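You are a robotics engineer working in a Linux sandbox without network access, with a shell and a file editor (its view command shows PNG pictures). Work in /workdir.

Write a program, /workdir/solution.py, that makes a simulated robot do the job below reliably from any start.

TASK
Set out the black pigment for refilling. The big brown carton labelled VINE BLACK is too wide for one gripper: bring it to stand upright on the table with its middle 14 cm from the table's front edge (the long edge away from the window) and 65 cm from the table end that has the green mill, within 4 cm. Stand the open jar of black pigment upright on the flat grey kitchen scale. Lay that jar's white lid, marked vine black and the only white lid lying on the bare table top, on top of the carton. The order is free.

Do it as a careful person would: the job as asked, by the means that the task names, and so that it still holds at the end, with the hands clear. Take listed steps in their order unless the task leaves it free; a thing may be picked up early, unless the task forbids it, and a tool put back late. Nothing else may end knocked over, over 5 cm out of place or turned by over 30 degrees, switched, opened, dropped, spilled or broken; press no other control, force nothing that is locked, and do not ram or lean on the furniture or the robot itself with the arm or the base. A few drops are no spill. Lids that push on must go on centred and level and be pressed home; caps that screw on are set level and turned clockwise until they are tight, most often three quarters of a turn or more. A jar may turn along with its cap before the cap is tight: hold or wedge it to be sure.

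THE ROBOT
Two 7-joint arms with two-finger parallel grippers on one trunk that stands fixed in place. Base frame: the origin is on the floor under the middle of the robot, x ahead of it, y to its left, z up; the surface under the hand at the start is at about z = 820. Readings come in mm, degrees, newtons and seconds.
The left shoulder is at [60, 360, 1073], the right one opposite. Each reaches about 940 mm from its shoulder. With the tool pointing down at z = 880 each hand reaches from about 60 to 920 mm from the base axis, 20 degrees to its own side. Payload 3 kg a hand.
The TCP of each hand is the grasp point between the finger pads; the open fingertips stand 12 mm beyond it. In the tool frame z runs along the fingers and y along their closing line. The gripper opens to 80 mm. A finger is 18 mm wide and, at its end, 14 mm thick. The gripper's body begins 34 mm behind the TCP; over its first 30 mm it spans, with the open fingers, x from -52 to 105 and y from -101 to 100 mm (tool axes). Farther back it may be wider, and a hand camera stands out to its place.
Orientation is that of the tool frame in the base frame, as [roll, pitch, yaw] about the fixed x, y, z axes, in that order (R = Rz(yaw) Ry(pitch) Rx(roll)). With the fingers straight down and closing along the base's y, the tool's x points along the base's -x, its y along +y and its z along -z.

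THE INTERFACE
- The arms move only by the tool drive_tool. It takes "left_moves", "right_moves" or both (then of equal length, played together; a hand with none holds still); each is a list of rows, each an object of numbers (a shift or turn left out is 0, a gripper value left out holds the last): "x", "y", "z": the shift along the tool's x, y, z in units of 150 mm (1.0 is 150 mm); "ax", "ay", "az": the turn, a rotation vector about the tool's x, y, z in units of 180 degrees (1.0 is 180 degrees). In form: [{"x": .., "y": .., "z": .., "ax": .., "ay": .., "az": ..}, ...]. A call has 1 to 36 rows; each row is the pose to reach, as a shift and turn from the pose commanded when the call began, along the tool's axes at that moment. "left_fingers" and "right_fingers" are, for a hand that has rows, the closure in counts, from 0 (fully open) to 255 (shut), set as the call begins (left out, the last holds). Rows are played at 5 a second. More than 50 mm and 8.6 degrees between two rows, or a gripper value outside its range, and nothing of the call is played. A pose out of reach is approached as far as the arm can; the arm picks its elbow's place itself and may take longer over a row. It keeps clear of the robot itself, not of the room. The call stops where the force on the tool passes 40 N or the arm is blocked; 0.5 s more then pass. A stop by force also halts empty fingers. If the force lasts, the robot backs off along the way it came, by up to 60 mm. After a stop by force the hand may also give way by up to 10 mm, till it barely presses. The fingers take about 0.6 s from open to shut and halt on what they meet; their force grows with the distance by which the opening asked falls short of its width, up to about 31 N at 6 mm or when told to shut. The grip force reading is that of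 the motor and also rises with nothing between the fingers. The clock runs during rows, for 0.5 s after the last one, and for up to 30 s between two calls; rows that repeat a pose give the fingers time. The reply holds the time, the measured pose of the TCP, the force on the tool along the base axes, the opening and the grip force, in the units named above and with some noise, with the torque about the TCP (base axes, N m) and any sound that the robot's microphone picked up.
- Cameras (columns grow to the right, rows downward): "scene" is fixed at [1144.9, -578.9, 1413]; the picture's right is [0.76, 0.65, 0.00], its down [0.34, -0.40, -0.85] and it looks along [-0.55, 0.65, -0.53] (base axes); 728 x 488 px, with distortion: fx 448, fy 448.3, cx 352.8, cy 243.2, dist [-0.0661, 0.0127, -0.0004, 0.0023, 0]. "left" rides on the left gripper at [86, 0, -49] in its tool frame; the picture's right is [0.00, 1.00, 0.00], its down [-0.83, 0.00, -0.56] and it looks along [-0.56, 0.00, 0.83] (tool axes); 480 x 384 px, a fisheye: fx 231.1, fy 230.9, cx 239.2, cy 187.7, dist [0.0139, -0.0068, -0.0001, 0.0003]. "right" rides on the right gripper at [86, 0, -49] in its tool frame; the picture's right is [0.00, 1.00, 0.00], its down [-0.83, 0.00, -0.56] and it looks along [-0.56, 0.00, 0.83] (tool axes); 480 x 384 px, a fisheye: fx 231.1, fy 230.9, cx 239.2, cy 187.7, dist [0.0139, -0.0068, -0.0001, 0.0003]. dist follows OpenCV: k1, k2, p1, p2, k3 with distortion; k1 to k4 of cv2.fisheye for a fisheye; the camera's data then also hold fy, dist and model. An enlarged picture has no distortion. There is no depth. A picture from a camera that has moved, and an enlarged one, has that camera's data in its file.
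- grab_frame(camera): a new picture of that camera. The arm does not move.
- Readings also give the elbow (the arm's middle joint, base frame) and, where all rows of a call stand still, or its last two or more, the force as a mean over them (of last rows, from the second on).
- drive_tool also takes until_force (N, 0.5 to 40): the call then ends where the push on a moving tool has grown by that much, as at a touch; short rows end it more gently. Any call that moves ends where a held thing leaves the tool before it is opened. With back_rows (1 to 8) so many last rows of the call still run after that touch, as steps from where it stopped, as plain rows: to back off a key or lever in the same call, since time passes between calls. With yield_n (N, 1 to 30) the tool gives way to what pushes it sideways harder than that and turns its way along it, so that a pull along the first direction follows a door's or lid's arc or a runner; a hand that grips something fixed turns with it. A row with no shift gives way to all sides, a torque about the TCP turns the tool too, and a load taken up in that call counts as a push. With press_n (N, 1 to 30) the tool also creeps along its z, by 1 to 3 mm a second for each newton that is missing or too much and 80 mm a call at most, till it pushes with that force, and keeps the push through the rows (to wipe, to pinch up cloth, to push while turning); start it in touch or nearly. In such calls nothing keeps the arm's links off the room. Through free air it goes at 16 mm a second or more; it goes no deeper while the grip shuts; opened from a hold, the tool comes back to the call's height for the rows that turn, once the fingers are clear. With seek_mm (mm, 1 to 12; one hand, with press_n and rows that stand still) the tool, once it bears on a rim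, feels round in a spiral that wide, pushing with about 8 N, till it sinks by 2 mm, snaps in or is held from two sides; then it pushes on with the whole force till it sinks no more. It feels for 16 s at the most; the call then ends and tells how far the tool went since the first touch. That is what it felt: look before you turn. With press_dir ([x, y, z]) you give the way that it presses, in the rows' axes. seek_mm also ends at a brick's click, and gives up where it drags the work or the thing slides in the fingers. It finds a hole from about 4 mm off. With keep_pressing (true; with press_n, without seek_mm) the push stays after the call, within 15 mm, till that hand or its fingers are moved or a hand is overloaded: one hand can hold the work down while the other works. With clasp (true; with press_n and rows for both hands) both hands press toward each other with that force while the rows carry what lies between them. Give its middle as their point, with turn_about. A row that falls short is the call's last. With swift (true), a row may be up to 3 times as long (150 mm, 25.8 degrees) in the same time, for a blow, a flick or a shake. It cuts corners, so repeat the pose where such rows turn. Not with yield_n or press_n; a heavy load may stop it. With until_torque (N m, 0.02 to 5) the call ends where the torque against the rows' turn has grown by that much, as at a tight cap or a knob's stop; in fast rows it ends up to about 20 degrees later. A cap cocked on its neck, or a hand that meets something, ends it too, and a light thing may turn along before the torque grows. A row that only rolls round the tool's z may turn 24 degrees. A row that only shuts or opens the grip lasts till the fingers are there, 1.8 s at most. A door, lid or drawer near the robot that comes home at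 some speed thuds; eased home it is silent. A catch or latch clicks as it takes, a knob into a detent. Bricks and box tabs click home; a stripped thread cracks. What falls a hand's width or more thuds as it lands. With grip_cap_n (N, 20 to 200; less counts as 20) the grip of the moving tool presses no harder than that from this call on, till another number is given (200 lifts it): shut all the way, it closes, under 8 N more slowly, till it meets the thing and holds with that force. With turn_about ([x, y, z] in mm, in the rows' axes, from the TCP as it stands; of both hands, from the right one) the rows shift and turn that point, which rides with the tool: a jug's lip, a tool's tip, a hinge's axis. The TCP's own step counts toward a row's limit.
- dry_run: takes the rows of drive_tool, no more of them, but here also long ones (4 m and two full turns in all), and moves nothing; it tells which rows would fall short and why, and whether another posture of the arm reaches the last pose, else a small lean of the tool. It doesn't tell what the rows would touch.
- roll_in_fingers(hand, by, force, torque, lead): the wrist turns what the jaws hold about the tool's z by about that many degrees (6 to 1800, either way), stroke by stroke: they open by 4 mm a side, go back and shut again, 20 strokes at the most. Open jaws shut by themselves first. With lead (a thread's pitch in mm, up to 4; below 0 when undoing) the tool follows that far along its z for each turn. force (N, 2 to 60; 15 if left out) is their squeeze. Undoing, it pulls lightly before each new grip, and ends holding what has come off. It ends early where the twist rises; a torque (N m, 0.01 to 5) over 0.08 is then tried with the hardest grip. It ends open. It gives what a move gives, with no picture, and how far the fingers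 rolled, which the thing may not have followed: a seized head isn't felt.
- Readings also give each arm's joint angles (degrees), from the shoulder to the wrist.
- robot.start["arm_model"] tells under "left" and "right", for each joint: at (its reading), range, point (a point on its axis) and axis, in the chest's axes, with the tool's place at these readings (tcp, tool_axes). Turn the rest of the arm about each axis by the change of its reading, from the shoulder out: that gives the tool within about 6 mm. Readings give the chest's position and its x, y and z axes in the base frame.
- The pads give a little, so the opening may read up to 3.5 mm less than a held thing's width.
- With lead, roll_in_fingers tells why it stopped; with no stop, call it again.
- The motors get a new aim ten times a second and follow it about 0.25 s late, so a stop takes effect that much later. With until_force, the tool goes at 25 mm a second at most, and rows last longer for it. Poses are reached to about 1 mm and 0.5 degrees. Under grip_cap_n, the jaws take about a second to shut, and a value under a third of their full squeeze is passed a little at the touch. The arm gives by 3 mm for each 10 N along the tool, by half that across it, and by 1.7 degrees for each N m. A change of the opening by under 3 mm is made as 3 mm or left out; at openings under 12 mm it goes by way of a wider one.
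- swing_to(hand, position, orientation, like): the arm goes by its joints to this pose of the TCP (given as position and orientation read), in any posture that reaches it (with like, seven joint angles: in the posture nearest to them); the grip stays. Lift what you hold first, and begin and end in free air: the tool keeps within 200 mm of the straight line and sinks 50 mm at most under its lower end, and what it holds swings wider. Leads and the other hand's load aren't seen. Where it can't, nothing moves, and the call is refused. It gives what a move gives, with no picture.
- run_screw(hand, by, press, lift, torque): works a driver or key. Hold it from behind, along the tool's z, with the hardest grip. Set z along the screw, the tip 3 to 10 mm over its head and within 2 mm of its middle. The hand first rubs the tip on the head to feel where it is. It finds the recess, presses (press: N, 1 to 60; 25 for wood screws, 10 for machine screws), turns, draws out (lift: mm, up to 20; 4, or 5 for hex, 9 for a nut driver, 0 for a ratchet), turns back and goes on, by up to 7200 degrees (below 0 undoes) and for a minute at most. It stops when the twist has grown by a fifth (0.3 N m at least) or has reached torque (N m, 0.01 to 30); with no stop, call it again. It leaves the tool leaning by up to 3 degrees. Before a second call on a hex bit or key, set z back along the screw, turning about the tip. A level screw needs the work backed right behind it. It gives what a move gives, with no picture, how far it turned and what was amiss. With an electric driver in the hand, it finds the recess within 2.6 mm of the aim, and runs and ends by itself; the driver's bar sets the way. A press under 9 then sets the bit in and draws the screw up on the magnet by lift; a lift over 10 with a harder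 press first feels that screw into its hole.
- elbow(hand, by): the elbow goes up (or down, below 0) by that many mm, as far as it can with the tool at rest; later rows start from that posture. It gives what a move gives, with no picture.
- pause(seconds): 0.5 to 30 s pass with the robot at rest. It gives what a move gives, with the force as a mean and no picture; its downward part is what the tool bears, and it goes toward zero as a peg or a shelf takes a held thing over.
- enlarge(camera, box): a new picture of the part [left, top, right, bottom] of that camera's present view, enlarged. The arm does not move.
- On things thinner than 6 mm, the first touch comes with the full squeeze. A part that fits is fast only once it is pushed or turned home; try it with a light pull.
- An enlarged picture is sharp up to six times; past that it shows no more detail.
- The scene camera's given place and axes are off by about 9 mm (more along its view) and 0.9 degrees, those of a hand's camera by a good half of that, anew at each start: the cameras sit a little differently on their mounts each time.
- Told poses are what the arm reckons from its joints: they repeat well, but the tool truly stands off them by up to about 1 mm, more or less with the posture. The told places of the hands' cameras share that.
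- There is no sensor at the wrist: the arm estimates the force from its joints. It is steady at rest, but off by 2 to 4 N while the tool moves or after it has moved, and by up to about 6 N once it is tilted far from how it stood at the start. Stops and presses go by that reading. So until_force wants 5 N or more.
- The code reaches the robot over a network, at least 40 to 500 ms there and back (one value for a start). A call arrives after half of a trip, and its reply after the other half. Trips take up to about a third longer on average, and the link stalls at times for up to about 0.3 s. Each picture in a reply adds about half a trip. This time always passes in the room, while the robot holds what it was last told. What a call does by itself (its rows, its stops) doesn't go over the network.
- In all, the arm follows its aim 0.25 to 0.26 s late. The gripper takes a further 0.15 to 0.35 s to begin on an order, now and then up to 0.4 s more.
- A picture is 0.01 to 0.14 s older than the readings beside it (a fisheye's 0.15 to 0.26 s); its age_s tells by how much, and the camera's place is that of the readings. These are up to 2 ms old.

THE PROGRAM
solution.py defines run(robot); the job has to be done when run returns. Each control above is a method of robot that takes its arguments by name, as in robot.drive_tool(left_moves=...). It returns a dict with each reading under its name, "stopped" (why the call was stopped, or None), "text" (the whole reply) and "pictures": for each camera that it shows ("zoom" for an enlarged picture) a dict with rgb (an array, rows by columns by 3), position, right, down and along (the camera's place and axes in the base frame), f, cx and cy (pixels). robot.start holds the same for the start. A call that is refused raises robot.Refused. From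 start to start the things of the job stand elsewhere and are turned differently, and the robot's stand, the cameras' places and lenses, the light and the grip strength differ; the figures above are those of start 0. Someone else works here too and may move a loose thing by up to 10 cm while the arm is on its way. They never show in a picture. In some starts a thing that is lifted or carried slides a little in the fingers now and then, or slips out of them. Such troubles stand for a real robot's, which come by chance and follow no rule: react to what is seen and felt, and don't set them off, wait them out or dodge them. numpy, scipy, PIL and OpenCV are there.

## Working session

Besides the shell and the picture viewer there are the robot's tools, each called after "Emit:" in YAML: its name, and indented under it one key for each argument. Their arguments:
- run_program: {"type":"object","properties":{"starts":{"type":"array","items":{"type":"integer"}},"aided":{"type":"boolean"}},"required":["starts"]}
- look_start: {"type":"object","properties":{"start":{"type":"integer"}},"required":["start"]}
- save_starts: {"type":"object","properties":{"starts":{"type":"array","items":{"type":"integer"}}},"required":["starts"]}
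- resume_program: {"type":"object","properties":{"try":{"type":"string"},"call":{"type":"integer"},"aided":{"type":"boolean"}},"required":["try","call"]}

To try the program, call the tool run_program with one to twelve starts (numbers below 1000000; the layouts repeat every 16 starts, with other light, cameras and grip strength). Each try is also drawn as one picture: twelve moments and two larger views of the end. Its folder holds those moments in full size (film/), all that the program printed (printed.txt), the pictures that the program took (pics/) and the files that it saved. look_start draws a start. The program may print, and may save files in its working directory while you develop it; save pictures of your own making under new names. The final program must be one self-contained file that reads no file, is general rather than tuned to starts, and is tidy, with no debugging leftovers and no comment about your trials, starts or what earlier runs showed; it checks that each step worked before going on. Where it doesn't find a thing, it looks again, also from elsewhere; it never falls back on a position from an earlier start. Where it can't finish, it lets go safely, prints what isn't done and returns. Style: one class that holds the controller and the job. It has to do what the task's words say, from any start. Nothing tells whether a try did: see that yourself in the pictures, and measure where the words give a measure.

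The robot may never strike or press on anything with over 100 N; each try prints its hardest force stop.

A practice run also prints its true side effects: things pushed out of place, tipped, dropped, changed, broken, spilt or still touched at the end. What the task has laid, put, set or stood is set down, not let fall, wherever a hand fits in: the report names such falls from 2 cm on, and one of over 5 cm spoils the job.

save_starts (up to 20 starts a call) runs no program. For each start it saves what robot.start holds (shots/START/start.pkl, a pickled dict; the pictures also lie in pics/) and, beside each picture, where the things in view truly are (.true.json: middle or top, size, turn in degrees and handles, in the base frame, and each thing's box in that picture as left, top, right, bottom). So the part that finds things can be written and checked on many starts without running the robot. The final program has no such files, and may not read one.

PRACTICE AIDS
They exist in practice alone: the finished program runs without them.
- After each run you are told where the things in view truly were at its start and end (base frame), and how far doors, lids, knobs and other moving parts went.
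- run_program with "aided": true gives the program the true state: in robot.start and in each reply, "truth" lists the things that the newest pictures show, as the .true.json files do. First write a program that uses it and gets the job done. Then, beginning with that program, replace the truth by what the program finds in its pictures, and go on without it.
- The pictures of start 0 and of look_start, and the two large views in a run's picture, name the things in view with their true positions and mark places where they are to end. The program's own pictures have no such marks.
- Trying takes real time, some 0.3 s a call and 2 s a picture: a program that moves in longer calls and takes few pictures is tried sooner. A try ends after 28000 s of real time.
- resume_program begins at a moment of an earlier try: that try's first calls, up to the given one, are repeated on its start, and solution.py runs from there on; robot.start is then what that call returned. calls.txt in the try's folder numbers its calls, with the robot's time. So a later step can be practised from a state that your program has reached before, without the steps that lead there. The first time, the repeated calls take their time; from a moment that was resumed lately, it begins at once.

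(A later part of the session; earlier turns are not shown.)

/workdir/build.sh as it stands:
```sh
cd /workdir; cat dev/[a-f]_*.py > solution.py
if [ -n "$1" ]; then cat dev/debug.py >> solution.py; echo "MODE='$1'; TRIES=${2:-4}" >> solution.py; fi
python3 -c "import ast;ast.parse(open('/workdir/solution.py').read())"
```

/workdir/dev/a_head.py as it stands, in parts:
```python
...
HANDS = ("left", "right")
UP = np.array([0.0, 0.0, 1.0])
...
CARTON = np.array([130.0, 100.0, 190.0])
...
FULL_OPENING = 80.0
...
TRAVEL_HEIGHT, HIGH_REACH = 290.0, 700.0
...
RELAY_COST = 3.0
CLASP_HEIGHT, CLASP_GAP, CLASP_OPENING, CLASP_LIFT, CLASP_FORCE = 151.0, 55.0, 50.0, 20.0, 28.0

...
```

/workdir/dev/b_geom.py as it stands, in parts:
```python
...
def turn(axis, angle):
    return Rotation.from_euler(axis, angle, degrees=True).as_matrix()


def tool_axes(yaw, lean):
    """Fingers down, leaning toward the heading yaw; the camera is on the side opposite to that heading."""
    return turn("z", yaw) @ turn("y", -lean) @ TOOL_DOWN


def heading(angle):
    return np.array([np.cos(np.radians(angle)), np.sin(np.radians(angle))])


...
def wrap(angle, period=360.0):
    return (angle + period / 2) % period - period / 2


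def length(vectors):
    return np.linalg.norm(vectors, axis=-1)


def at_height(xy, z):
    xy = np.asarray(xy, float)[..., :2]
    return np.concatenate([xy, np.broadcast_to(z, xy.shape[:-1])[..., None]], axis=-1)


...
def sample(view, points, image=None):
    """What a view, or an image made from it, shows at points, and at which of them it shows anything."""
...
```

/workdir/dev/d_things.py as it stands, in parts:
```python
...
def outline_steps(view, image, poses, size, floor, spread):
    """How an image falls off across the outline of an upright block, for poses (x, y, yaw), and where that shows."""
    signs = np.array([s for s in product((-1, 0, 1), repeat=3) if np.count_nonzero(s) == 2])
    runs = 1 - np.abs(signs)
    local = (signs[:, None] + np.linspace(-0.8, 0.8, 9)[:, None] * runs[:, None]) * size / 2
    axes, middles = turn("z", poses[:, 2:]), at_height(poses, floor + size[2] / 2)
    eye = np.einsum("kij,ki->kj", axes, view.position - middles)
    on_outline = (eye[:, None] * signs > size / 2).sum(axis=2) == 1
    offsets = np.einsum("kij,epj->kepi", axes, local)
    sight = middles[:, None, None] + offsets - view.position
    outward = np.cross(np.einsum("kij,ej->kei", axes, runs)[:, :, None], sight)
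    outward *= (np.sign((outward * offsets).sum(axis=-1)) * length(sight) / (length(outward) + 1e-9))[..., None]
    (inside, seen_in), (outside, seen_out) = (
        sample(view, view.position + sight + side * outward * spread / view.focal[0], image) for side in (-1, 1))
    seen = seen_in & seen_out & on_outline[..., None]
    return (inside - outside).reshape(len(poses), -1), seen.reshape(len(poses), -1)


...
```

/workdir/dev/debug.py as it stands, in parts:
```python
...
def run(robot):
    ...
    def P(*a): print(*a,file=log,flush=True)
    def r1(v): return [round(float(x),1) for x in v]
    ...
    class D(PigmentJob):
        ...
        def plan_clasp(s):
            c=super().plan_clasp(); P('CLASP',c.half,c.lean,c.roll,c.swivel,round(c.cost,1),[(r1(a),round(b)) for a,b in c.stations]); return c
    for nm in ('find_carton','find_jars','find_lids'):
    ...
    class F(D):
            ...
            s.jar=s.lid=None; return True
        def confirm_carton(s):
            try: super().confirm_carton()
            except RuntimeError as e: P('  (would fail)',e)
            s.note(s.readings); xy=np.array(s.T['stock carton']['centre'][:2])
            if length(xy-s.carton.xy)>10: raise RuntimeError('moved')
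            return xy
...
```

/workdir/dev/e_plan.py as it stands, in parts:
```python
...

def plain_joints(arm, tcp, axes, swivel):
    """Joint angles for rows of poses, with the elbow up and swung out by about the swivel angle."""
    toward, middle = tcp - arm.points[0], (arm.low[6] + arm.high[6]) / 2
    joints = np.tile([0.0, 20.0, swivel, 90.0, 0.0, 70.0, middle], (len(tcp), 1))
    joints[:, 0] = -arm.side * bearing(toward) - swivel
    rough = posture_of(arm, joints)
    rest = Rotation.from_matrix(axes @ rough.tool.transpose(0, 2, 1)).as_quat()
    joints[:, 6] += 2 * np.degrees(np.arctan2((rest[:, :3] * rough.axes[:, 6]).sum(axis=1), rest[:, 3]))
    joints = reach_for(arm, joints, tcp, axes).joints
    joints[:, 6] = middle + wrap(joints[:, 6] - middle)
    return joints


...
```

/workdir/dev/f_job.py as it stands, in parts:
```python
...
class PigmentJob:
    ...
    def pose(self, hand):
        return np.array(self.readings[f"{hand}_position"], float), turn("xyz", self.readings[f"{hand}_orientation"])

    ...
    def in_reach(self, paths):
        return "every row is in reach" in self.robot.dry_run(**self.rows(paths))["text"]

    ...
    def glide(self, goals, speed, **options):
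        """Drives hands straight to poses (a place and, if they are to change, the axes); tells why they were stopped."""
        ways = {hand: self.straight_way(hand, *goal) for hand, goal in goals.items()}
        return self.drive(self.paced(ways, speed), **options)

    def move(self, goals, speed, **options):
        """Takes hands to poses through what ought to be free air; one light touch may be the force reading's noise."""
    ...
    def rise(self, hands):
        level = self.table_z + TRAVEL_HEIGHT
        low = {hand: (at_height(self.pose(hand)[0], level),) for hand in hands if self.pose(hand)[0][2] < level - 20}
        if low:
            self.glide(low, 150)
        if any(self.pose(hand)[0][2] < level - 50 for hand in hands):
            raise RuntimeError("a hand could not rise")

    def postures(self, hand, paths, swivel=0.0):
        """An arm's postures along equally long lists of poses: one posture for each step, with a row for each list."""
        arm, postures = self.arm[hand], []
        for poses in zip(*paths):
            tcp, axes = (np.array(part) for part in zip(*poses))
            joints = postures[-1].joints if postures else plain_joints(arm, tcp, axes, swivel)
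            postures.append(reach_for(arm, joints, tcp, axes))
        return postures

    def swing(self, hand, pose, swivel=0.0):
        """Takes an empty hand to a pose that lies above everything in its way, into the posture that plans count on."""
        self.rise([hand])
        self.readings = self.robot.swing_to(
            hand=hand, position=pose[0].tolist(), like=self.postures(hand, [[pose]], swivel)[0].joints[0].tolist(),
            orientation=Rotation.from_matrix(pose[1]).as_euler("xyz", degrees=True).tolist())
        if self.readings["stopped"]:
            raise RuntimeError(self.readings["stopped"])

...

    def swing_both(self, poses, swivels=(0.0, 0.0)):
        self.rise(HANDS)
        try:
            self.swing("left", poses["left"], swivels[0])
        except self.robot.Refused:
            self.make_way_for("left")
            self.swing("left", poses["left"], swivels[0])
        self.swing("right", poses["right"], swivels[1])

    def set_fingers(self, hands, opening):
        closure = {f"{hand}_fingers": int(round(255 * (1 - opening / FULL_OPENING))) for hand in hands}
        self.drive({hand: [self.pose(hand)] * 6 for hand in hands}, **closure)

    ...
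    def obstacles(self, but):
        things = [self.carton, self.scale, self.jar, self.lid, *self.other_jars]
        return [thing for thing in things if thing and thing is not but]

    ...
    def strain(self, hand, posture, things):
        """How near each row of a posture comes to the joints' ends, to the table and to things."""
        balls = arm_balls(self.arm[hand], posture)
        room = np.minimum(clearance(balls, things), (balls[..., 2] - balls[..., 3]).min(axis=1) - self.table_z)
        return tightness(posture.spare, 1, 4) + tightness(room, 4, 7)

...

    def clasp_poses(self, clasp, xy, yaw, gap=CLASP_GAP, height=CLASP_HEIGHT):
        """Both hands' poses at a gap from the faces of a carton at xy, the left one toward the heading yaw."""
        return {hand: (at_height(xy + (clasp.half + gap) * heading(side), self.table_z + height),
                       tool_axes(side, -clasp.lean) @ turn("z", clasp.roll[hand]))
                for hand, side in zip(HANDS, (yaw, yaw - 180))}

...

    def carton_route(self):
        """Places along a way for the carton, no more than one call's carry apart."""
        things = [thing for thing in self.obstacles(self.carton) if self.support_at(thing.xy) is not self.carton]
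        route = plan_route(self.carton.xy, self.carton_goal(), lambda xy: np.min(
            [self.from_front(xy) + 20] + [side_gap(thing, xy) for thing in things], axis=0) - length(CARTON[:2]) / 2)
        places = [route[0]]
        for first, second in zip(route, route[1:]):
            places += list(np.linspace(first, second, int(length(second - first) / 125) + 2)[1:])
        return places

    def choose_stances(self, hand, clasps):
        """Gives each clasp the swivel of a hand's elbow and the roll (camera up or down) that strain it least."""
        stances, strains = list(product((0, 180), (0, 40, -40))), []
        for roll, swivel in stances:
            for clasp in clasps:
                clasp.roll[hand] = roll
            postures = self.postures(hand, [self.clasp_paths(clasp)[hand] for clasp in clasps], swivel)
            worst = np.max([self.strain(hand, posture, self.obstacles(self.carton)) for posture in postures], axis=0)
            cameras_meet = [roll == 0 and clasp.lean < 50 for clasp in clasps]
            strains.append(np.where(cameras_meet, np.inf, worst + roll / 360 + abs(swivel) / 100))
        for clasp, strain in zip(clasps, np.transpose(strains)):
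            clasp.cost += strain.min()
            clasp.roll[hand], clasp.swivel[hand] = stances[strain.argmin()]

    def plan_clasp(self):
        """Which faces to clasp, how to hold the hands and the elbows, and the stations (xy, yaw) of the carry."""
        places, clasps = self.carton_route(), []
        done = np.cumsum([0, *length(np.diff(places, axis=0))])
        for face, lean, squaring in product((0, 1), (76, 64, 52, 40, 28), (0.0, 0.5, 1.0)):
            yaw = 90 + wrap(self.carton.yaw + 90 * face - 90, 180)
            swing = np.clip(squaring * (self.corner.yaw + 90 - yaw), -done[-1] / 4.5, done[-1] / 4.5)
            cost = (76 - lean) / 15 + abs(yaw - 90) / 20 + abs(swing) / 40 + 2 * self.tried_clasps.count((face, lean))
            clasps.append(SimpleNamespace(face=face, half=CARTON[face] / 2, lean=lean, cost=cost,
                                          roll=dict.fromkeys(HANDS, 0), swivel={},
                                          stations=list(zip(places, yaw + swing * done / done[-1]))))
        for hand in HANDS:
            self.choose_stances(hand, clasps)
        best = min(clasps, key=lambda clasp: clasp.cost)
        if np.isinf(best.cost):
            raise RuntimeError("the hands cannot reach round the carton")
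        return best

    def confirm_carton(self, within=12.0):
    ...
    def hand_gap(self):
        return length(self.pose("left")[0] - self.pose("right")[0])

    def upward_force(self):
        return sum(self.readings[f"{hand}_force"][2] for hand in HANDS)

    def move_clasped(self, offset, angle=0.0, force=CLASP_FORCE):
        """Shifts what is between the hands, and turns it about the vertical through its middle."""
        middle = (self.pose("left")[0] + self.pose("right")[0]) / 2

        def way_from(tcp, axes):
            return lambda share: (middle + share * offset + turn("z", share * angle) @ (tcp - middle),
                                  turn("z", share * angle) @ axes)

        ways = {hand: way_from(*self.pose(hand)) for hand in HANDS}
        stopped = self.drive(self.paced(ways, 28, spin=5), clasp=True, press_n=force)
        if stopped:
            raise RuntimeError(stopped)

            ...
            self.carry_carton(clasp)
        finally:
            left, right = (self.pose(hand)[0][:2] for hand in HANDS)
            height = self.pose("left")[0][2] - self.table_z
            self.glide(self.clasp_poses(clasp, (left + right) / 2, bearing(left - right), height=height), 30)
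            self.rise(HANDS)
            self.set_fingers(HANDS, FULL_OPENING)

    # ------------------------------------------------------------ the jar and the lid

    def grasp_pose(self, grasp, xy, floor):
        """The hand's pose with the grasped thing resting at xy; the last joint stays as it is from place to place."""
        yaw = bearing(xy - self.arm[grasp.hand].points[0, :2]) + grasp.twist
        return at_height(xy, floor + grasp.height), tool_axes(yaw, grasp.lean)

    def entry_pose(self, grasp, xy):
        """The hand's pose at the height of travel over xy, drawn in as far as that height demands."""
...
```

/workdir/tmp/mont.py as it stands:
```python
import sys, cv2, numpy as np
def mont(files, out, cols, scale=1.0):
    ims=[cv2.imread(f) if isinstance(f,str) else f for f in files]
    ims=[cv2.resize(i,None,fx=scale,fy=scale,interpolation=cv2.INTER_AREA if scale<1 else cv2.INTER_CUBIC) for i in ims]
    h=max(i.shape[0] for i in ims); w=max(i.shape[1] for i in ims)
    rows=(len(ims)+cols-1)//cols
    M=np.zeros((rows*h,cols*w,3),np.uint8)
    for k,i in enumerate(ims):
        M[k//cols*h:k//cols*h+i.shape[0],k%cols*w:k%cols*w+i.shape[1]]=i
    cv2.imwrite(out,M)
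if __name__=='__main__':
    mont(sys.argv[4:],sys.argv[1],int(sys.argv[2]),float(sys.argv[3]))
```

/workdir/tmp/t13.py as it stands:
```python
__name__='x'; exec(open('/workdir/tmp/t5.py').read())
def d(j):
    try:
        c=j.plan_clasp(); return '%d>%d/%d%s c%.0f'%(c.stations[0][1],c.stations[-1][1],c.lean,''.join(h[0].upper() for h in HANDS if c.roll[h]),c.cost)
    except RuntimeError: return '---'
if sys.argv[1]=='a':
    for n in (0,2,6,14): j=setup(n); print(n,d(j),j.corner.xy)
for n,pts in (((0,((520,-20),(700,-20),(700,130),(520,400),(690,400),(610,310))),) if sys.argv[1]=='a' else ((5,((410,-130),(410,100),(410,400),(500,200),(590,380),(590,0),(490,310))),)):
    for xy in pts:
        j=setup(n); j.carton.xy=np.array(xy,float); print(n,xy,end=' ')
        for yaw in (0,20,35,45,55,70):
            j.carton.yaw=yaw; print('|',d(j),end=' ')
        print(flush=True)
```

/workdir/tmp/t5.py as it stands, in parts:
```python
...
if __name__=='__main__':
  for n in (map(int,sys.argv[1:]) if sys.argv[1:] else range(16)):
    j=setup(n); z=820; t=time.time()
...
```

```bash
cd /workdir && for d in runs/005_start3 runs/006_start9 runs/007_start2; do echo $d; cut -c1-210 $d/printed.txt | head -42; done
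```

```text
runs/005_start3
start 0.0 [580.0, 195.0, 915.0] 170.0 tilt 0 820.0 L [553.2, 391.0, 1167.5] [0.0, 0.0, 0.0] R [495.4, -152.5, 1244.1] [0.0, 0.0, 0.0] 
===== 50 945 100 30 (-10.0, 50)
above 3.5 [580.0, 195.0, 915.0] 170.0 tilt 0 820.0 L [602.1, 322.8, 1115.1] [-2.6, -2.0, -3.8] R [557.6, 67.0, 1115.3] [-0.7, -0.4, -0.6] 
above2 4.7 [580.0, 195.0, 915.0] 170.0 tilt 0 820.0 L [602.1, 322.7, 1055.0] [0.2, -3.3, -3.2] R [557.4, 66.4, 1055.7] [-1.1, -0.8, -1.7] 
===== 50 945 100 30 (-10.0, 50)
near 7.9 [580.0, 195.0, 915.0] 170.0 tilt 0 820.0 L [591.5, 263.2, 945.2] [-1.1, -1.9, -4.3] R [568.8, 126.7, 944.8] [-0.7, -0.5, -2.4] 
[6.7, 17.2, -10.9, 120.1, 55.1, 71.7, -136.3] [34.3, 27.2, 9.1, 108.2, 83.2, 25.1, -112.2]
clasp 10.1 [582.0, 197.0, 915.0] 171.0 tilt 0 820.0 L [592.9, 261.0, 946.0] [7.5, 27.0, -7.1] R [572.4, 132.0, 945.4] [-15.3, -32.9, 1.5] 
lift 12.3 [583.0, 198.0, 934.0] 171.0 tilt 4 836.0 L [593.4, 261.0, 967.8] [7.4, 28.0, -11.1] R [573.1, 132.2, 962.0] [-11.0, -29.3, -14.6] 
hold 15.3 [583.0, 198.0, 934.0] 171.0 tilt 4 836.0 L [593.5, 260.7, 968.3] [8.0, 27.1, -11.4] R [573.1, 132.0, 962.0] [-10.8, -29.5, -14.6] 
go 18.5 [577.0, 51.0, 927.0] 171.0 tilt 10 820.0 L [590.7, 109.9, 969.0] [2.9, 25.4, -12.2] R [572.3, -19.6, 964.9] [-6.9, -28.0, -6.9] 
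back 21.7 [579.0, 195.0, 915.0] 170.0 tilt 0 820.0 L [589.4, 259.3, 969.5] [0.0, 17.0, -8.4] R [571.4, 130.6, 965.8] [-6.3, -22.1, -5.3] 
down 23.1 [580.0, 196.0, 915.0] 170.0 tilt 0 820.0 L [589.8, 259.6, 969.5] [3.0, 26.4, -5.7] R [572.3, 130.6, 965.9] [-10.6, -32.8, -1.3] 
free 25.4 [580.0, 195.0, 915.0] 170.0 tilt 0 820.0 L [592.6, 273.6, 967.7] [0.1, -3.7, -3.6] R [565.1, 115.4, 966.7] [0.6, 1.5, -1.3] 
===== 70 965 100 30 (-10.0, 50)
near 28.9 [580.0, 195.0, 915.0] 170.0 tilt 0 820.0 L [592.4, 262.9, 965.2] [-2.0, -3.8, -4.8] R [568.1, 126.6, 965.4] [-1.0, -2.0, -1.5] 
[-2.7, 22.8, -6.9, 115.6, 64.5, 88.8, -142.1] [24.5, 26.4, 15.2, 110.9, 111.0, 38.5, -140.6]
clasp 31.1 [581.0, 196.0, 915.0] 170.0 tilt 0 820.0 L [592.3, 259.5, 964.8] [6.7, 26.2, -7.0] R [571.3, 132.0, 965.4] [-12.8, -31.6, 2.2] 
lift 33.5 [581.0, 200.0, 933.0] 171.0 tilt 4 834.0 L [592.7, 260.5, 986.7] [9.2, 27.9, -13.3] R [572.2, 132.7, 981.7] [-10.0, -31.2, -13.6] 
hold 36.5 [581.0, 200.0, 933.0] 171.0 tilt 4 834.0 L [592.7, 260.1, 986.6] [9.4, 27.2, -13.4] R [572.3, 132.3, 982.1] [-9.9, -30.1, -13.4] 
go 39.9 [572.0, 52.0, 930.0] 171.0 tilt 11 821.0 L [592.3, 109.6, 987.9] [7.0, 26.8, -14.2] R [571.0, -17.8, 981.1] [-5.9, -29.6, -14.0] 
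back 43.3 [569.0, 198.0, 927.0] 170.0 tilt 12 820.0 L [590.7, 259.9, 987.2] [4.3, 19.2, -10.4] R [571.5, 131.8, 984.9] [-5.9, -25.7, -6.8] 
down 44.7 [569.0, 198.0, 927.0] 171.0 tilt 12 820.0 L [590.8, 260.0, 987.1] [6.0, 25.9, -6.5] R [572.0, 131.9, 984.9] [-9.5, -33.6, -2.1] 
free 47.0 [549.0, 201.0, 915.0] 170.0 tilt 0 820.0 L [592.5, 272.4, 987.9] [-0.2, -6.2, -4.5] R [564.7, 117.8, 987.7] [-0.5, 0.5, -2.2] 
===== 35 965 100 30 (-10.0, 50)
near 51.1 [549.0, 201.0, 915.0] 170.0 tilt 0 820.0 L [561.1, 269.2, 964.0] [-1.8, -2.3, -0.2] R [536.7, 132.9, 964.6] [-0.9, -0.5, -1.5] 
[5.1, 6.3, -4.8, 129.0, 41.7, 59.6, -126.1] [41.4, 22.2, 4.6, 112.6, 48.9, 23.1, -76.8]
clasp 53.3 [549.0, 201.0, 915.0] 170.0 tilt 0 820.0 L [560.9, 264.2, 966.0] [2.8, 28.4, -2.7] R [543.5, 137.0, 963.1] [-8.1, -32.9, -2.3] 
lift 55.7 [550.0, 202.0, 915.0] 170.0 tilt 0 820.0 L [562.3, 265.2, 991.4] [1.7, 29.3, -4.9] R [544.2, 137.8, 988.6] [-7.3, -31.4, -4.0] 
hold 58.7 [550.0, 202.0, 915.0] 170.0 tilt 0 820.0 L [562.3, 265.2, 991.4] [1.6, 29.5, -4.9] R [544.3, 137.8, 988.6] [-7.7, -31.7, -3.0] 
go 60.0 [549.0, 197.0, 917.0] 170.0 tilt 2 820.0 L [563.1, 256.6, 994.8] [-0.8, 3.2, -1.3] R [542.9, 128.2, 988.6] [-1.8, 0.3, -1.1] stopped in row 3 (left hand): the force on the tool passed its limit at 40 N 
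runs/006_start9
===== 50 965 100 12 (-3.0, 50)
above 3.2 [606.0, 67.0, 915.0] 177.0 tilt 0 820.0 L [613.0, 206.6, 1115.2] [0.8, -0.3, -1.4] R [598.5, -73.4, 1114.7] [3.3, 1.4, 0.9] 80.0 
grab left real 2.0
above2 4.4 [606.0, 67.0, 915.0] 177.0 tilt 0 820.0 L [614.2, 207.1, 1045.3] [0.5, -2.4, -0.2] R [598.8, -73.2, 1045.0] [3.6, 2.1, 0.5] 80.0 
===== 50 965 100 12 (-3.0, 50)
near 8.8 [606.0, 67.0, 915.0] 177.0 tilt 0 820.0 L [609.6, 134.5, 964.5] [0.3, -0.9, -1.1] R [602.7, 0.0, 965.4] [3.4, 0.6, 1.2] 49.0 
[6.5, 16.2, 5.0, 119.6, 62.6, 56.8, 55.5] [17.2, 19.8, 10.7, 115.9, 71.9, 40.6, 63.3]
clasp 10.8 [606.0, 67.0, 915.0] 177.0 tilt 0 820.0 L [610.8, 132.2, 965.9] [-0.4, 10.7, 0.2] R [604.5, 1.5, 965.6] [-2.2, -12.7, 1.2] 49.4 
lift 12.8 [605.0, 68.0, 917.0] 177.0 tilt 2 820.0 L [610.8, 132.7, 971.7] [1.2, 11.2, -11.6] R [605.2, 2.2, 971.1] [3.2, -12.5, -8.6] 49.0 
down 14.6 [605.0, 67.0, 915.0] 177.0 tilt 0 820.0 L [611.0, 132.7, 968.8] [-0.7, 0.2, 1.6] R [604.3, 1.7, 968.3] [3.3, 1.8, 2.3] 49.0 stopped in row 6 (right hand): the force on the tool passed its limit at 40 
runs/007_start2
```

```bash
cd /workdir && ls runs/011_start6/film runs/011_start6/pics; python3 tmp/mont.py tmp/m.png 4 0.8 $(ls runs/011_start6/pics/*.png | tail -8 | head -4) $(ls runs/011_start2/pics/*.png | tail -4); python3 tmp/mont.py tmp/m2.png 2 1.1 $(ls runs/011_start6/film/* | sed -n '4,5p')
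```

```text
runs/011_start6/film:
00_0s.png
01_5s.png
02_16s.png
03_28s.png
04_33s.png
05_41s.png
06_47s.png
07_56s.png
08_62s.png
09_73s.png
10_81s.png
11_83s.png

runs/011_start6/pics:
000_left.json
000_left.png
000_right.json
000_right.png
000_scene.json
000_scene.png
006_left.json
006_left.png
007_right.json
007_right.png
011_left.json
011_left.png
012_right.json
012_right.png
032_left.json
032_left.png
033_right.json
033_right.png
037_left.json
037_left.png
038_right.json
038_right.png
```

View /workdir/tmp/m.png

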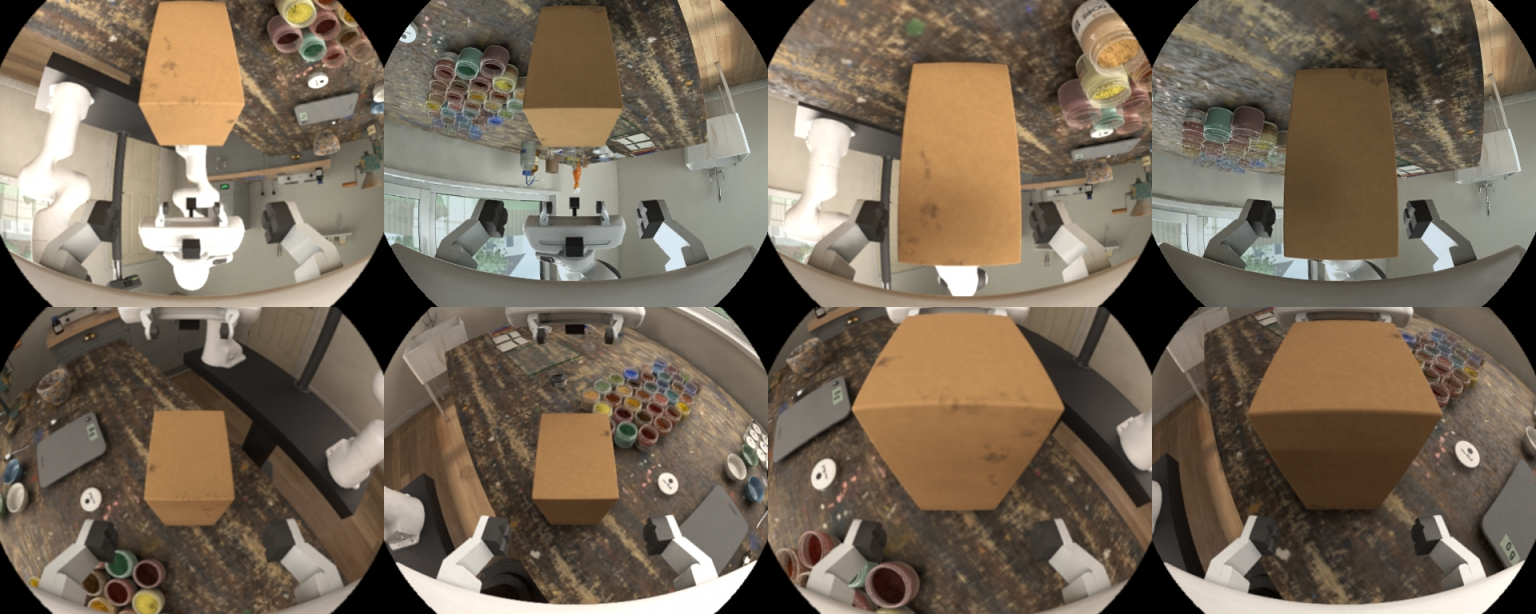

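View /workdir/tmp/m2.png

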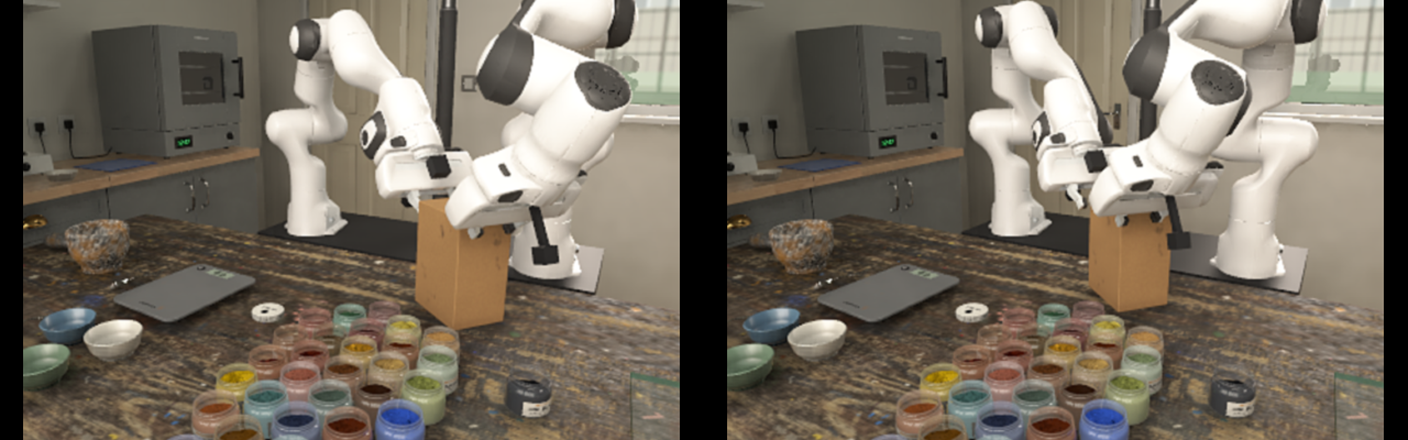

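```bash
cd /workdir && python3 - <<'EOF'
def cut(s,a,b,new):
    i=s.index(a); j=s.index(b,i); return s[:i]+new+s[j:]
s=open('dev/d_things.py').read()
s=s.replace("""    outward *= (np.sign((outward * offsets).sum(axis=-1)) * length(sight) / (length(outward) + 1e-9))[..., None]
    (inside, seen_in), (outside, seen_out) = (
        sample(view, view.position + sight + side * outward * spread / view.focal[0], image) for side in (-1, 1))
""","""    reach = spread * np.hypot(length(sight), 250) / view.focal[0]
    outward *= (np.sign((outward * offsets).sum(axis=-1)) * reach / (length(outward) + 1e-9))[..., None]
    (inside, seen_in), (outside, seen_out) = (sample(view, view.position + sight + side * outward, image)
                                              for side in (-1, 1))
""")
open('dev/d_things.py','w').write(s)
s=open('dev/f_job.py').read()
s=cut(s,"    def clasp_poses(","    def carton_route(",'''    def clasp_poses(self, clasp, xy, gap, height=CLASP_HEIGHT):
        """Both hands' poses at a gap from straddling two opposite upright edges of the carton, standing at xy."""
        bisector = clasp.yaw + clasp.edge
        edge = turn("z", clasp.yaw)[:2, :2] @ (np.sign(heading(clasp.edge)) * CARTON[:2] / 2)
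        tips = edge + gap * heading(bisector) - CLASP_OPENING / 2 * heading(bisector - clasp.skew)
        offset = tips + 14 * heading(bisector + clasp.skew)
        return {hand: (at_height(xy + side * offset, self.table_z + height),
                       tool_axes(bisector + clasp.skew + 90 * (side - 1), -clasp.lean))
                for hand, side in zip(HANDS, (1, -1))}

    def clasp_paths(self, clasp):
        first, last = clasp.places[0], clasp.places[-1]
        steps = [(first, CLASP_GAP, TRAVEL_HEIGHT), (first, CLASP_GAP), *((xy, 0) for xy in clasp.places),
                 (last, CLASP_GAP), (last, CLASP_GAP, TRAVEL_HEIGHT)]
        poses = [self.clasp_poses(clasp, *step) for step in steps]
        return {hand: [pose[hand] for pose in poses] for hand in HANDS}

''')
s=cut(s,"    def choose_stances(","    def confirm_carton(",'''    def plan_clasp(self):
        """Which edges to clasp, how to skew and lean the hands, and the places that the carry goes through."""
        places, clasps = self.carton_route(), []
        for edge, skew, lean in product((45, 135, 225, 315), (0, -12, 12, -24, 24), (76, 62, 50)):
            askew = abs(wrap(self.carton.yaw + edge + skew - 90))
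            cost = (76 - lean) / 10 + askew / 30 + abs(skew) / 20 + 2 * self.tried_clasps.count((edge, skew, lean))
            if askew < 70:
                clasps.append(SimpleNamespace(yaw=self.carton.yaw, edge=edge, skew=skew, lean=lean, places=places, cost=cost))
        costs, paths = np.array([clasp.cost for clasp in clasps]), [self.clasp_paths(clasp) for clasp in clasps]
        for hand in HANDS:
            postures = self.postures(hand, [path[hand] for path in paths])
            costs += np.max([self.strain(hand, posture, self.obstacles(self.carton)) for posture in postures], axis=0)
        if np.isinf(costs.min()):
            raise RuntimeError("the hands cannot reach round the carton")
        clasps[costs.argmin()].cost = costs.min()
        return clasps[costs.argmin()]

''')
s=cut(s,"    def move_clasped(","    # ------------------------------------------------------------ the jar and",'''    def between_hands(self):
        return (self.pose("left")[0] + self.pose("right")[0]) / 2

    def move_clasped(self, offset, force=CLASP_FORCE):
        goals = {hand: (self.pose(hand)[0] + offset,) for hand in HANDS}
        stopped = self.glide(goals, 28, clasp=True, press_n=force)
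        if stopped:
            raise RuntimeError(stopped)

    def carry_carton(self, clasp):
        """Clasps the carton, carries it just over the table and stands it down."""
        unloaded = self.upward_force()
        for force in (8, CLASP_FORCE):
            self.move_clasped(np.zeros(3), force)
        gap, touching = self.hand_gap(), self.clasp_poses(clasp, clasp.places[0], 0)
        if abs(gap - length(touching["left"][0] - touching["right"][0])) > 12:
            raise RuntimeError("the hands did not meet the carton's edges")
        self.move_clasped(CLASP_LIFT * UP)
        for xy in clasp.places[1:]:
            self.move_clasped(at_height(xy - self.between_hands()[:2], 0.0))
            if abs(self.hand_gap() - gap) > 8 or unloaded - self.upward_force() < 8:
                print("The carton has slid down between the hands.")
                break
        for _ in range(int(CLASP_LIFT / 4) + 1):
            if unloaded - self.upward_force() < 3:
                break
            self.move_clasped(-4 * UP)
        self.move_clasped(np.zeros(3), 3)

    def set_out_carton(self):
        clasp = self.plan_clasp()
        self.tried_clasps.append((clasp.edge, clasp.skew, clasp.lean))
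        self.swing_both(self.clasp_poses(clasp, self.carton.xy, CLASP_GAP, TRAVEL_HEIGHT))
        if not self.in_reach(self.clasp_paths(clasp)):
            raise RuntimeError("the arms would fall short")
        xy = self.confirm_carton()
        try:
            self.move(self.clasp_poses(clasp, xy, CLASP_GAP), 50, until_force=10)
            xy = self.confirm_carton()
            self.set_fingers(HANDS, CLASP_OPENING)
            self.move(self.clasp_poses(clasp, xy, 10), 40, until_force=8)
            self.carry_carton(clasp)
        finally:
            middle = self.between_hands()
            self.glide(self.clasp_poses(clasp, middle[:2], CLASP_GAP, middle[2] - self.table_z), 30)
            self.rise(HANDS)
            self.set_fingers(HANDS, FULL_OPENING)

''')
s=s.replace("def postures(self, hand, paths, swivel=0.0)","def postures(self, hand, paths)").replace("plain_joints(arm, tcp, axes, swivel)","plain_joints(arm, tcp, axes)")
s=s.replace("def swing(self, hand, pose, swivel=0.0)","def swing(self, hand, pose)").replace("[[pose]], swivel)","[[pose]])").replace(", swivels=(0.0, 0.0)","").replace(", swivels[0]","").replace(", swivels[1]","")
open('dev/f_job.py','w').write(s)
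s=open('dev/e_plan.py').read()
s=s.replace("def plain_joints(arm, tcp, axes, swivel):","def plain_joints(arm, tcp, axes):").replace(" and swung out by about the swivel angle","").replace("20.0, swivel,","20.0, 0.0,").replace(" - swivel","")
open('dev/e_plan.py','w').write(s)
s=open('dev/a_head.py').read()
s=s.replace("151.0, 55.0, 50.0, 20.0, 28.0","135.0, 55.0, 50.0, 20.0, 25.0")
open('dev/a_head.py','w').write(s)
s=open('dev/debug.py').read()
s=cut(s,"P('CLASP'","; return c","P('CLASP',round(c.yaw),c.edge,c.skew,c.lean,[r1(a) for a in c.places])")
open('dev/debug.py','w').write(s)
s=open('tmp/t13.py').read()
s=cut(s,"return '%d>%d","\n","return '%d/%d/%d c%.1f'%(wrap(c.yaw+c.edge+c.skew),c.skew,c.lean,c.cost)")
s=s.replace("(0,20,35,45,55,70)","(0,15,30,45,60,75,90,105,135,165)").replace("(0,2,6,14)","range(16)")
open('tmp/t13.py','w').write(s)
EOF
export OMP_NUM_THREADS=1; (python3 tmp/t13.py a > tmp/o1 & python3 tmp/t13.py b > tmp/o2; wait); cat tmp/o1 tmp/o2; bash build.sh fast 2
```

```text
0 93/0/76 c0.1 [ 430. -750.]
1 74/0/76 c0.6 [ 380. -800.]
2 100/0/76 c0.3 [ 380. -750.]
3 113/-12/76 c1.4 [ 430. -750.]
4 110/-24/76 c2.1 [ 380. -750.]
5 111/-12/76 c1.5 [ 330. -750.]
6 95/0/76 c0.2 [ 380. -750.]
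7 79/0/76 c0.4 [ 380. -750.]
8 81/24/76 c2.6 [ 330. -750.]
9 108/-24/76 c1.8 [ 430. -750.]
10 72/0/76 c0.7 [ 380. -750.]
11 69/12/76 c1.4 [ 430. -700.]
12 78/0/76 c0.4 [ 380. -700.]
13 100/-12/76 c1.1 [ 380. -700.]
14 105/0/76 c0.5 [ 380. -700.]
15 82/12/76 c0.9 [ 380. -750.]
0 (520, -20) | 111/-24/76 c2.2 | 72/12/76 c1.4 | 75/0/76 c0.6 | 90/0/76 c0.0 | 105/0/76 c0.5 | 120/0/76 c1.2 | 111/-24/76 c2.1 | 72/12/76 c1.3 | 90/0/76 c0.0 | 108/-12/76 c1.3 
0 (700, -20) | --- | 72/12/76 c1.4 | 75/0/76 c0.6 | 90/0/76 c0.0 | 105/0/76 c0.5 | 108/-12/76 c1.2 | 111/-24/76 c3.8 | 72/12/76 c1.3 | 90/0/76 c0.0 | 108/-12/76 c1.3 
0 (700, 130) | --- | 84/24/76 c1.4 | 75/0/76 c0.6 | 90/0/76 c0.0 | 105/0/76 c0.5 | 108/-12/76 c1.3 | 69/24/50 c6.6 | 72/12/76 c1.3 | 90/0/76 c0.0 | 96/-24/76 c1.4 
0 (520, 400) | 111/-24/76 c2.8 | 84/24/76 c1.4 | 75/0/76 c0.6 | 90/0/76 c0.0 | 105/0/76 c0.5 | 108/-12/76 c1.2 | 111/-24/76 c2.0 | 84/24/76 c1.4 | 90/0/76 c0.0 | 108/-12/76 c1.3 
0 (690, 400) | --- | --- | --- | 78/-12/62 c16.9 | --- | --- | --- | --- | --- | --- 
0 (610, 310) | 69/24/76 c2.1 | 72/12/76 c1.3 | 75/0/76 c0.5 | 90/0/76 c0.0 | 105/0/76 c0.5 | 108/-12/76 c1.2 | 69/24/76 c2.0 | 72/12/76 c1.2 | 90/0/76 c0.0 | 108/-12/76 c1.4 
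5 (410, -130) | 147/12/76 c3.2 | 150/0/76 c2.1 | 99/24/76 c1.7 | 90/0/76 c0.4 | 105/0/76 c0.7 | 108/-12/76 c1.5 | 159/24/76 c3.7 | 150/0/76 c2.3 | 90/0/76 c0.2 | 96/-24/76 c1.6 
5 (410, 100) | 21/-24/50 c9.1 | 84/24/76 c2.1 | 87/12/76 c1.0 | 90/0/76 c0.2 | 93/-12/76 c1.3 | 96/-24/76 c4.4 | 21/-24/50 c18.6 | 84/24/76 c1.8 | 90/0/76 c0.4 | 96/-24/76 c8.9 
5 (410, 400) | 111/-24/76 c4.0 | 84/24/76 c1.9 | 87/12/76 c0.8 | 90/0/76 c0.0 | 105/0/76 c0.7 | 96/-24/76 c1.5 | 111/-24/76 c3.1 | 84/24/76 c1.6 | 90/0/76 c0.0 | 96/-24/76 c1.6 
5 (500, 200) | 111/-24/76 c3.6 | 84/24/76 c1.9 | 87/12/76 c0.8 | 90/0/76 c0.0 | 105/0/76 c0.6 | 108/-12/76 c1.4 | 111/-24/76 c2.6 | 84/24/76 c1.6 | 90/0/76 c0.0 | 96/-24/76 c1.5 
5 (590, 380) | --- | 84/24/76 c1.9 | 87/12/76 c0.8 | 90/0/76 c0.0 | 105/0/76 c0.7 | 96/-24/76 c1.5 | --- | 84/24/76 c1.6 | 90/0/76 c0.0 | 96/-24/76 c1.6 
5 (590, 0) | 111/-24/76 c2.1 | 84/24/76 c2.0 | 87/12/76 c0.9 | 90/0/76 c0.1 | 105/0/76 c0.5 | 108/-12/76 c1.3 | 111/-24/76 c2.1 | 84/24/76 c1.7 | 90/0/76 c0.0 | 108/-12/76 c1.3 
5 (490, 310) | 111/-24/76 c3.0 | 84/24/76 c1.9 | 87/12/76 c0.8 | 90/0/76 c0.0 | 105/0/76 c0.6 | 96/-24/76 c1.5 | 111/-24/76 c2.5 | 84/24/76 c1.6 | 90/0/76 c0.0 | 96/-24/76 c1.5 
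```

Emit:
run_program:
  starts: [6,9]
  aided: true

```text
start 6: the program ran to its end; ended at 99 s after 46 calls; force stops 0; side effects: none; picture: runs/012_start6/film.png
truly, at the start (base frame, mm): stock carton middle [569.0, 288.0, 915.0], turned -130.0 degrees; table front top [505.0, 250.0, 820.0], turned -90.0 degrees; pigment jar middle [799.0, 452.0, 843.0], turned 161.0 degrees; kitchen scale pan top [783.0, -171.0, 838.0], turned -93.0 degrees; jar lid middle [750.0, 10.0, 825.0], turned -90.0 degrees; kitchen scale tare button middle [676.0, -220.0, 839.0], slid to -0.0 (shut 0.0, open 2.0); kitchen scale middle [765.0, -170.0, 829.0], turned -93.0 degrees; teaspoon middle [760.0, -315.0, 827.0], turned 2.0 degrees
truly, at the end (base frame, mm): stock carton middle [516.0, -98.0, 915.0], turned -127.0 degrees; table front top [505.0, 250.0, 820.0], turned -90.0 degrees; pigment jar middle [799.0, 452.0, 843.0], turned 161.0 degrees; kitchen scale pan top [783.0, -171.0, 838.0], turned -93.0 degrees; jar lid middle [750.0, 10.0, 825.0], turned -90.0 degrees; kitchen scale tare button middle [676.0, -220.0, 839.0], slid to -0.0 (shut 0.0, open 2.0); kitchen scale middle [765.0, -170.0, 829.0], turned -93.0 degrees; pigment jar middle [710.0, 213.0, 843.0], turned 85.0 degrees; pigment jar middle [748.0, 171.0, 843.0], turned 170.0 degrees; pigment jar middle [788.0, 132.0, 843.0], turned -50.0 degrees; teaspoon middle [760.0, -315.0, 827.0], turned 2.0 degrees; mortar middle [750.0, -450.0, 865.0], turned -90.0 degrees; pigment jar middle [780.0, 217.0, 843.0], turned -110.0 degrees; pigment jar middle [744.0, 260.0, 843.0], turned -70.0 degrees; pigment jar middle [821.0, 178.0, 843.0], turned -70.0 degrees; pigment jar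 middle [852.0, 132.0, 843.0], turned 10.0 degrees
truly, parts that move: kitchen scale tare button slides from 0 (shut) to 2 (open) mm: -0 at the start, -0 to -0 on the way, -0 at the end
The carton has slid down between the hands.
Setback with the carton at its place: stopped in row 3 (left hand): the held thing left the tool; the commanded pose is now the measured one
Setback with the carton at its place: stopped in row 3 (left hand): the held thing left the tool; the commanded pose is now the measured one
Not done: the lid on the carton; the jar on the scale

start 9: the program ran to its end; ended at 81 s after 40 calls; force stops 0; side effects: none; picture: runs/012_start9/film.png
truly, at the start (base frame, mm): stock carton middle [606.0, 67.0, 915.0], turned 177.0 degrees; table front top [555.0, 250.0, 820.0], turned -90.0 degrees; pigment jar middle [784.0, 467.0, 843.0], turned -42.0 degrees; kitchen scale pan top [833.0, -171.0, 838.0], turned -93.0 degrees; jar lid middle [800.0, 10.0, 825.0], turned -90.0 degrees; pigment jar middle [802.0, 321.0, 843.0], turned -170.0 degrees; pigment jar middle [760.0, 213.0, 843.0], turned 85.0 degrees; pigment jar middle [794.0, 260.0, 843.0], turned -70.0 degrees; kitchen scale tare button middle [726.0, -220.0, 839.0], slid to -0.0 (shut 0.0, open 2.0); pigment jar middle [847.0, 278.0, 843.0], turned -80.0 degrees; pigment jar middle [858.0, 336.0, 843.0], turned 170.0 degrees; pigment jar middle [830.0, 217.0, 843.0], turned -110.0 degrees; pigment jar middle [798.0, 171.0, 843.0], turned 170.0 degrees
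truly, at the end (base frame, mm): stock carton middle [570.0, -99.0, 915.0], turned 176.0 degrees; table front top [555.0, 250.0, 820.0], turned -90.0 degrees; pigment jar middle [784.0, 467.0, 843.0], turned -42.0 degrees; kitchen scale pan top [833.0, -171.0, 838.0], turned -93.0 degrees; jar lid middle [800.0, 10.0, 825.0], turned -90.0 degrees; kitchen scale tare button middle [726.0, -220.0, 839.0], slid to -0.0 (shut 0.0, open 2.0); kitchen scale middle [815.0, -170.0, 829.0], turned -93.0 degrees; teaspoon middle [810.0, -315.0, 827.0], turned 2.0 degrees; mortar middle [800.0, -450.0, 865.0], turned -90.0 degrees; pigment jar middle [760.0, 213.0, 843.0], turned 85.0 degrees; pigment jar middle [798.0, 171.0, 843.0], turned 170.0 degrees
truly, parts that move: kitchen scale tare button slides from 0 (shut) to 2 (open) mm: -0 at the start, -0 to -0 on the way, -0 at the end
Setback with the carton at its place: moved
Not done: the lid on the carton; the jar on the scale
```

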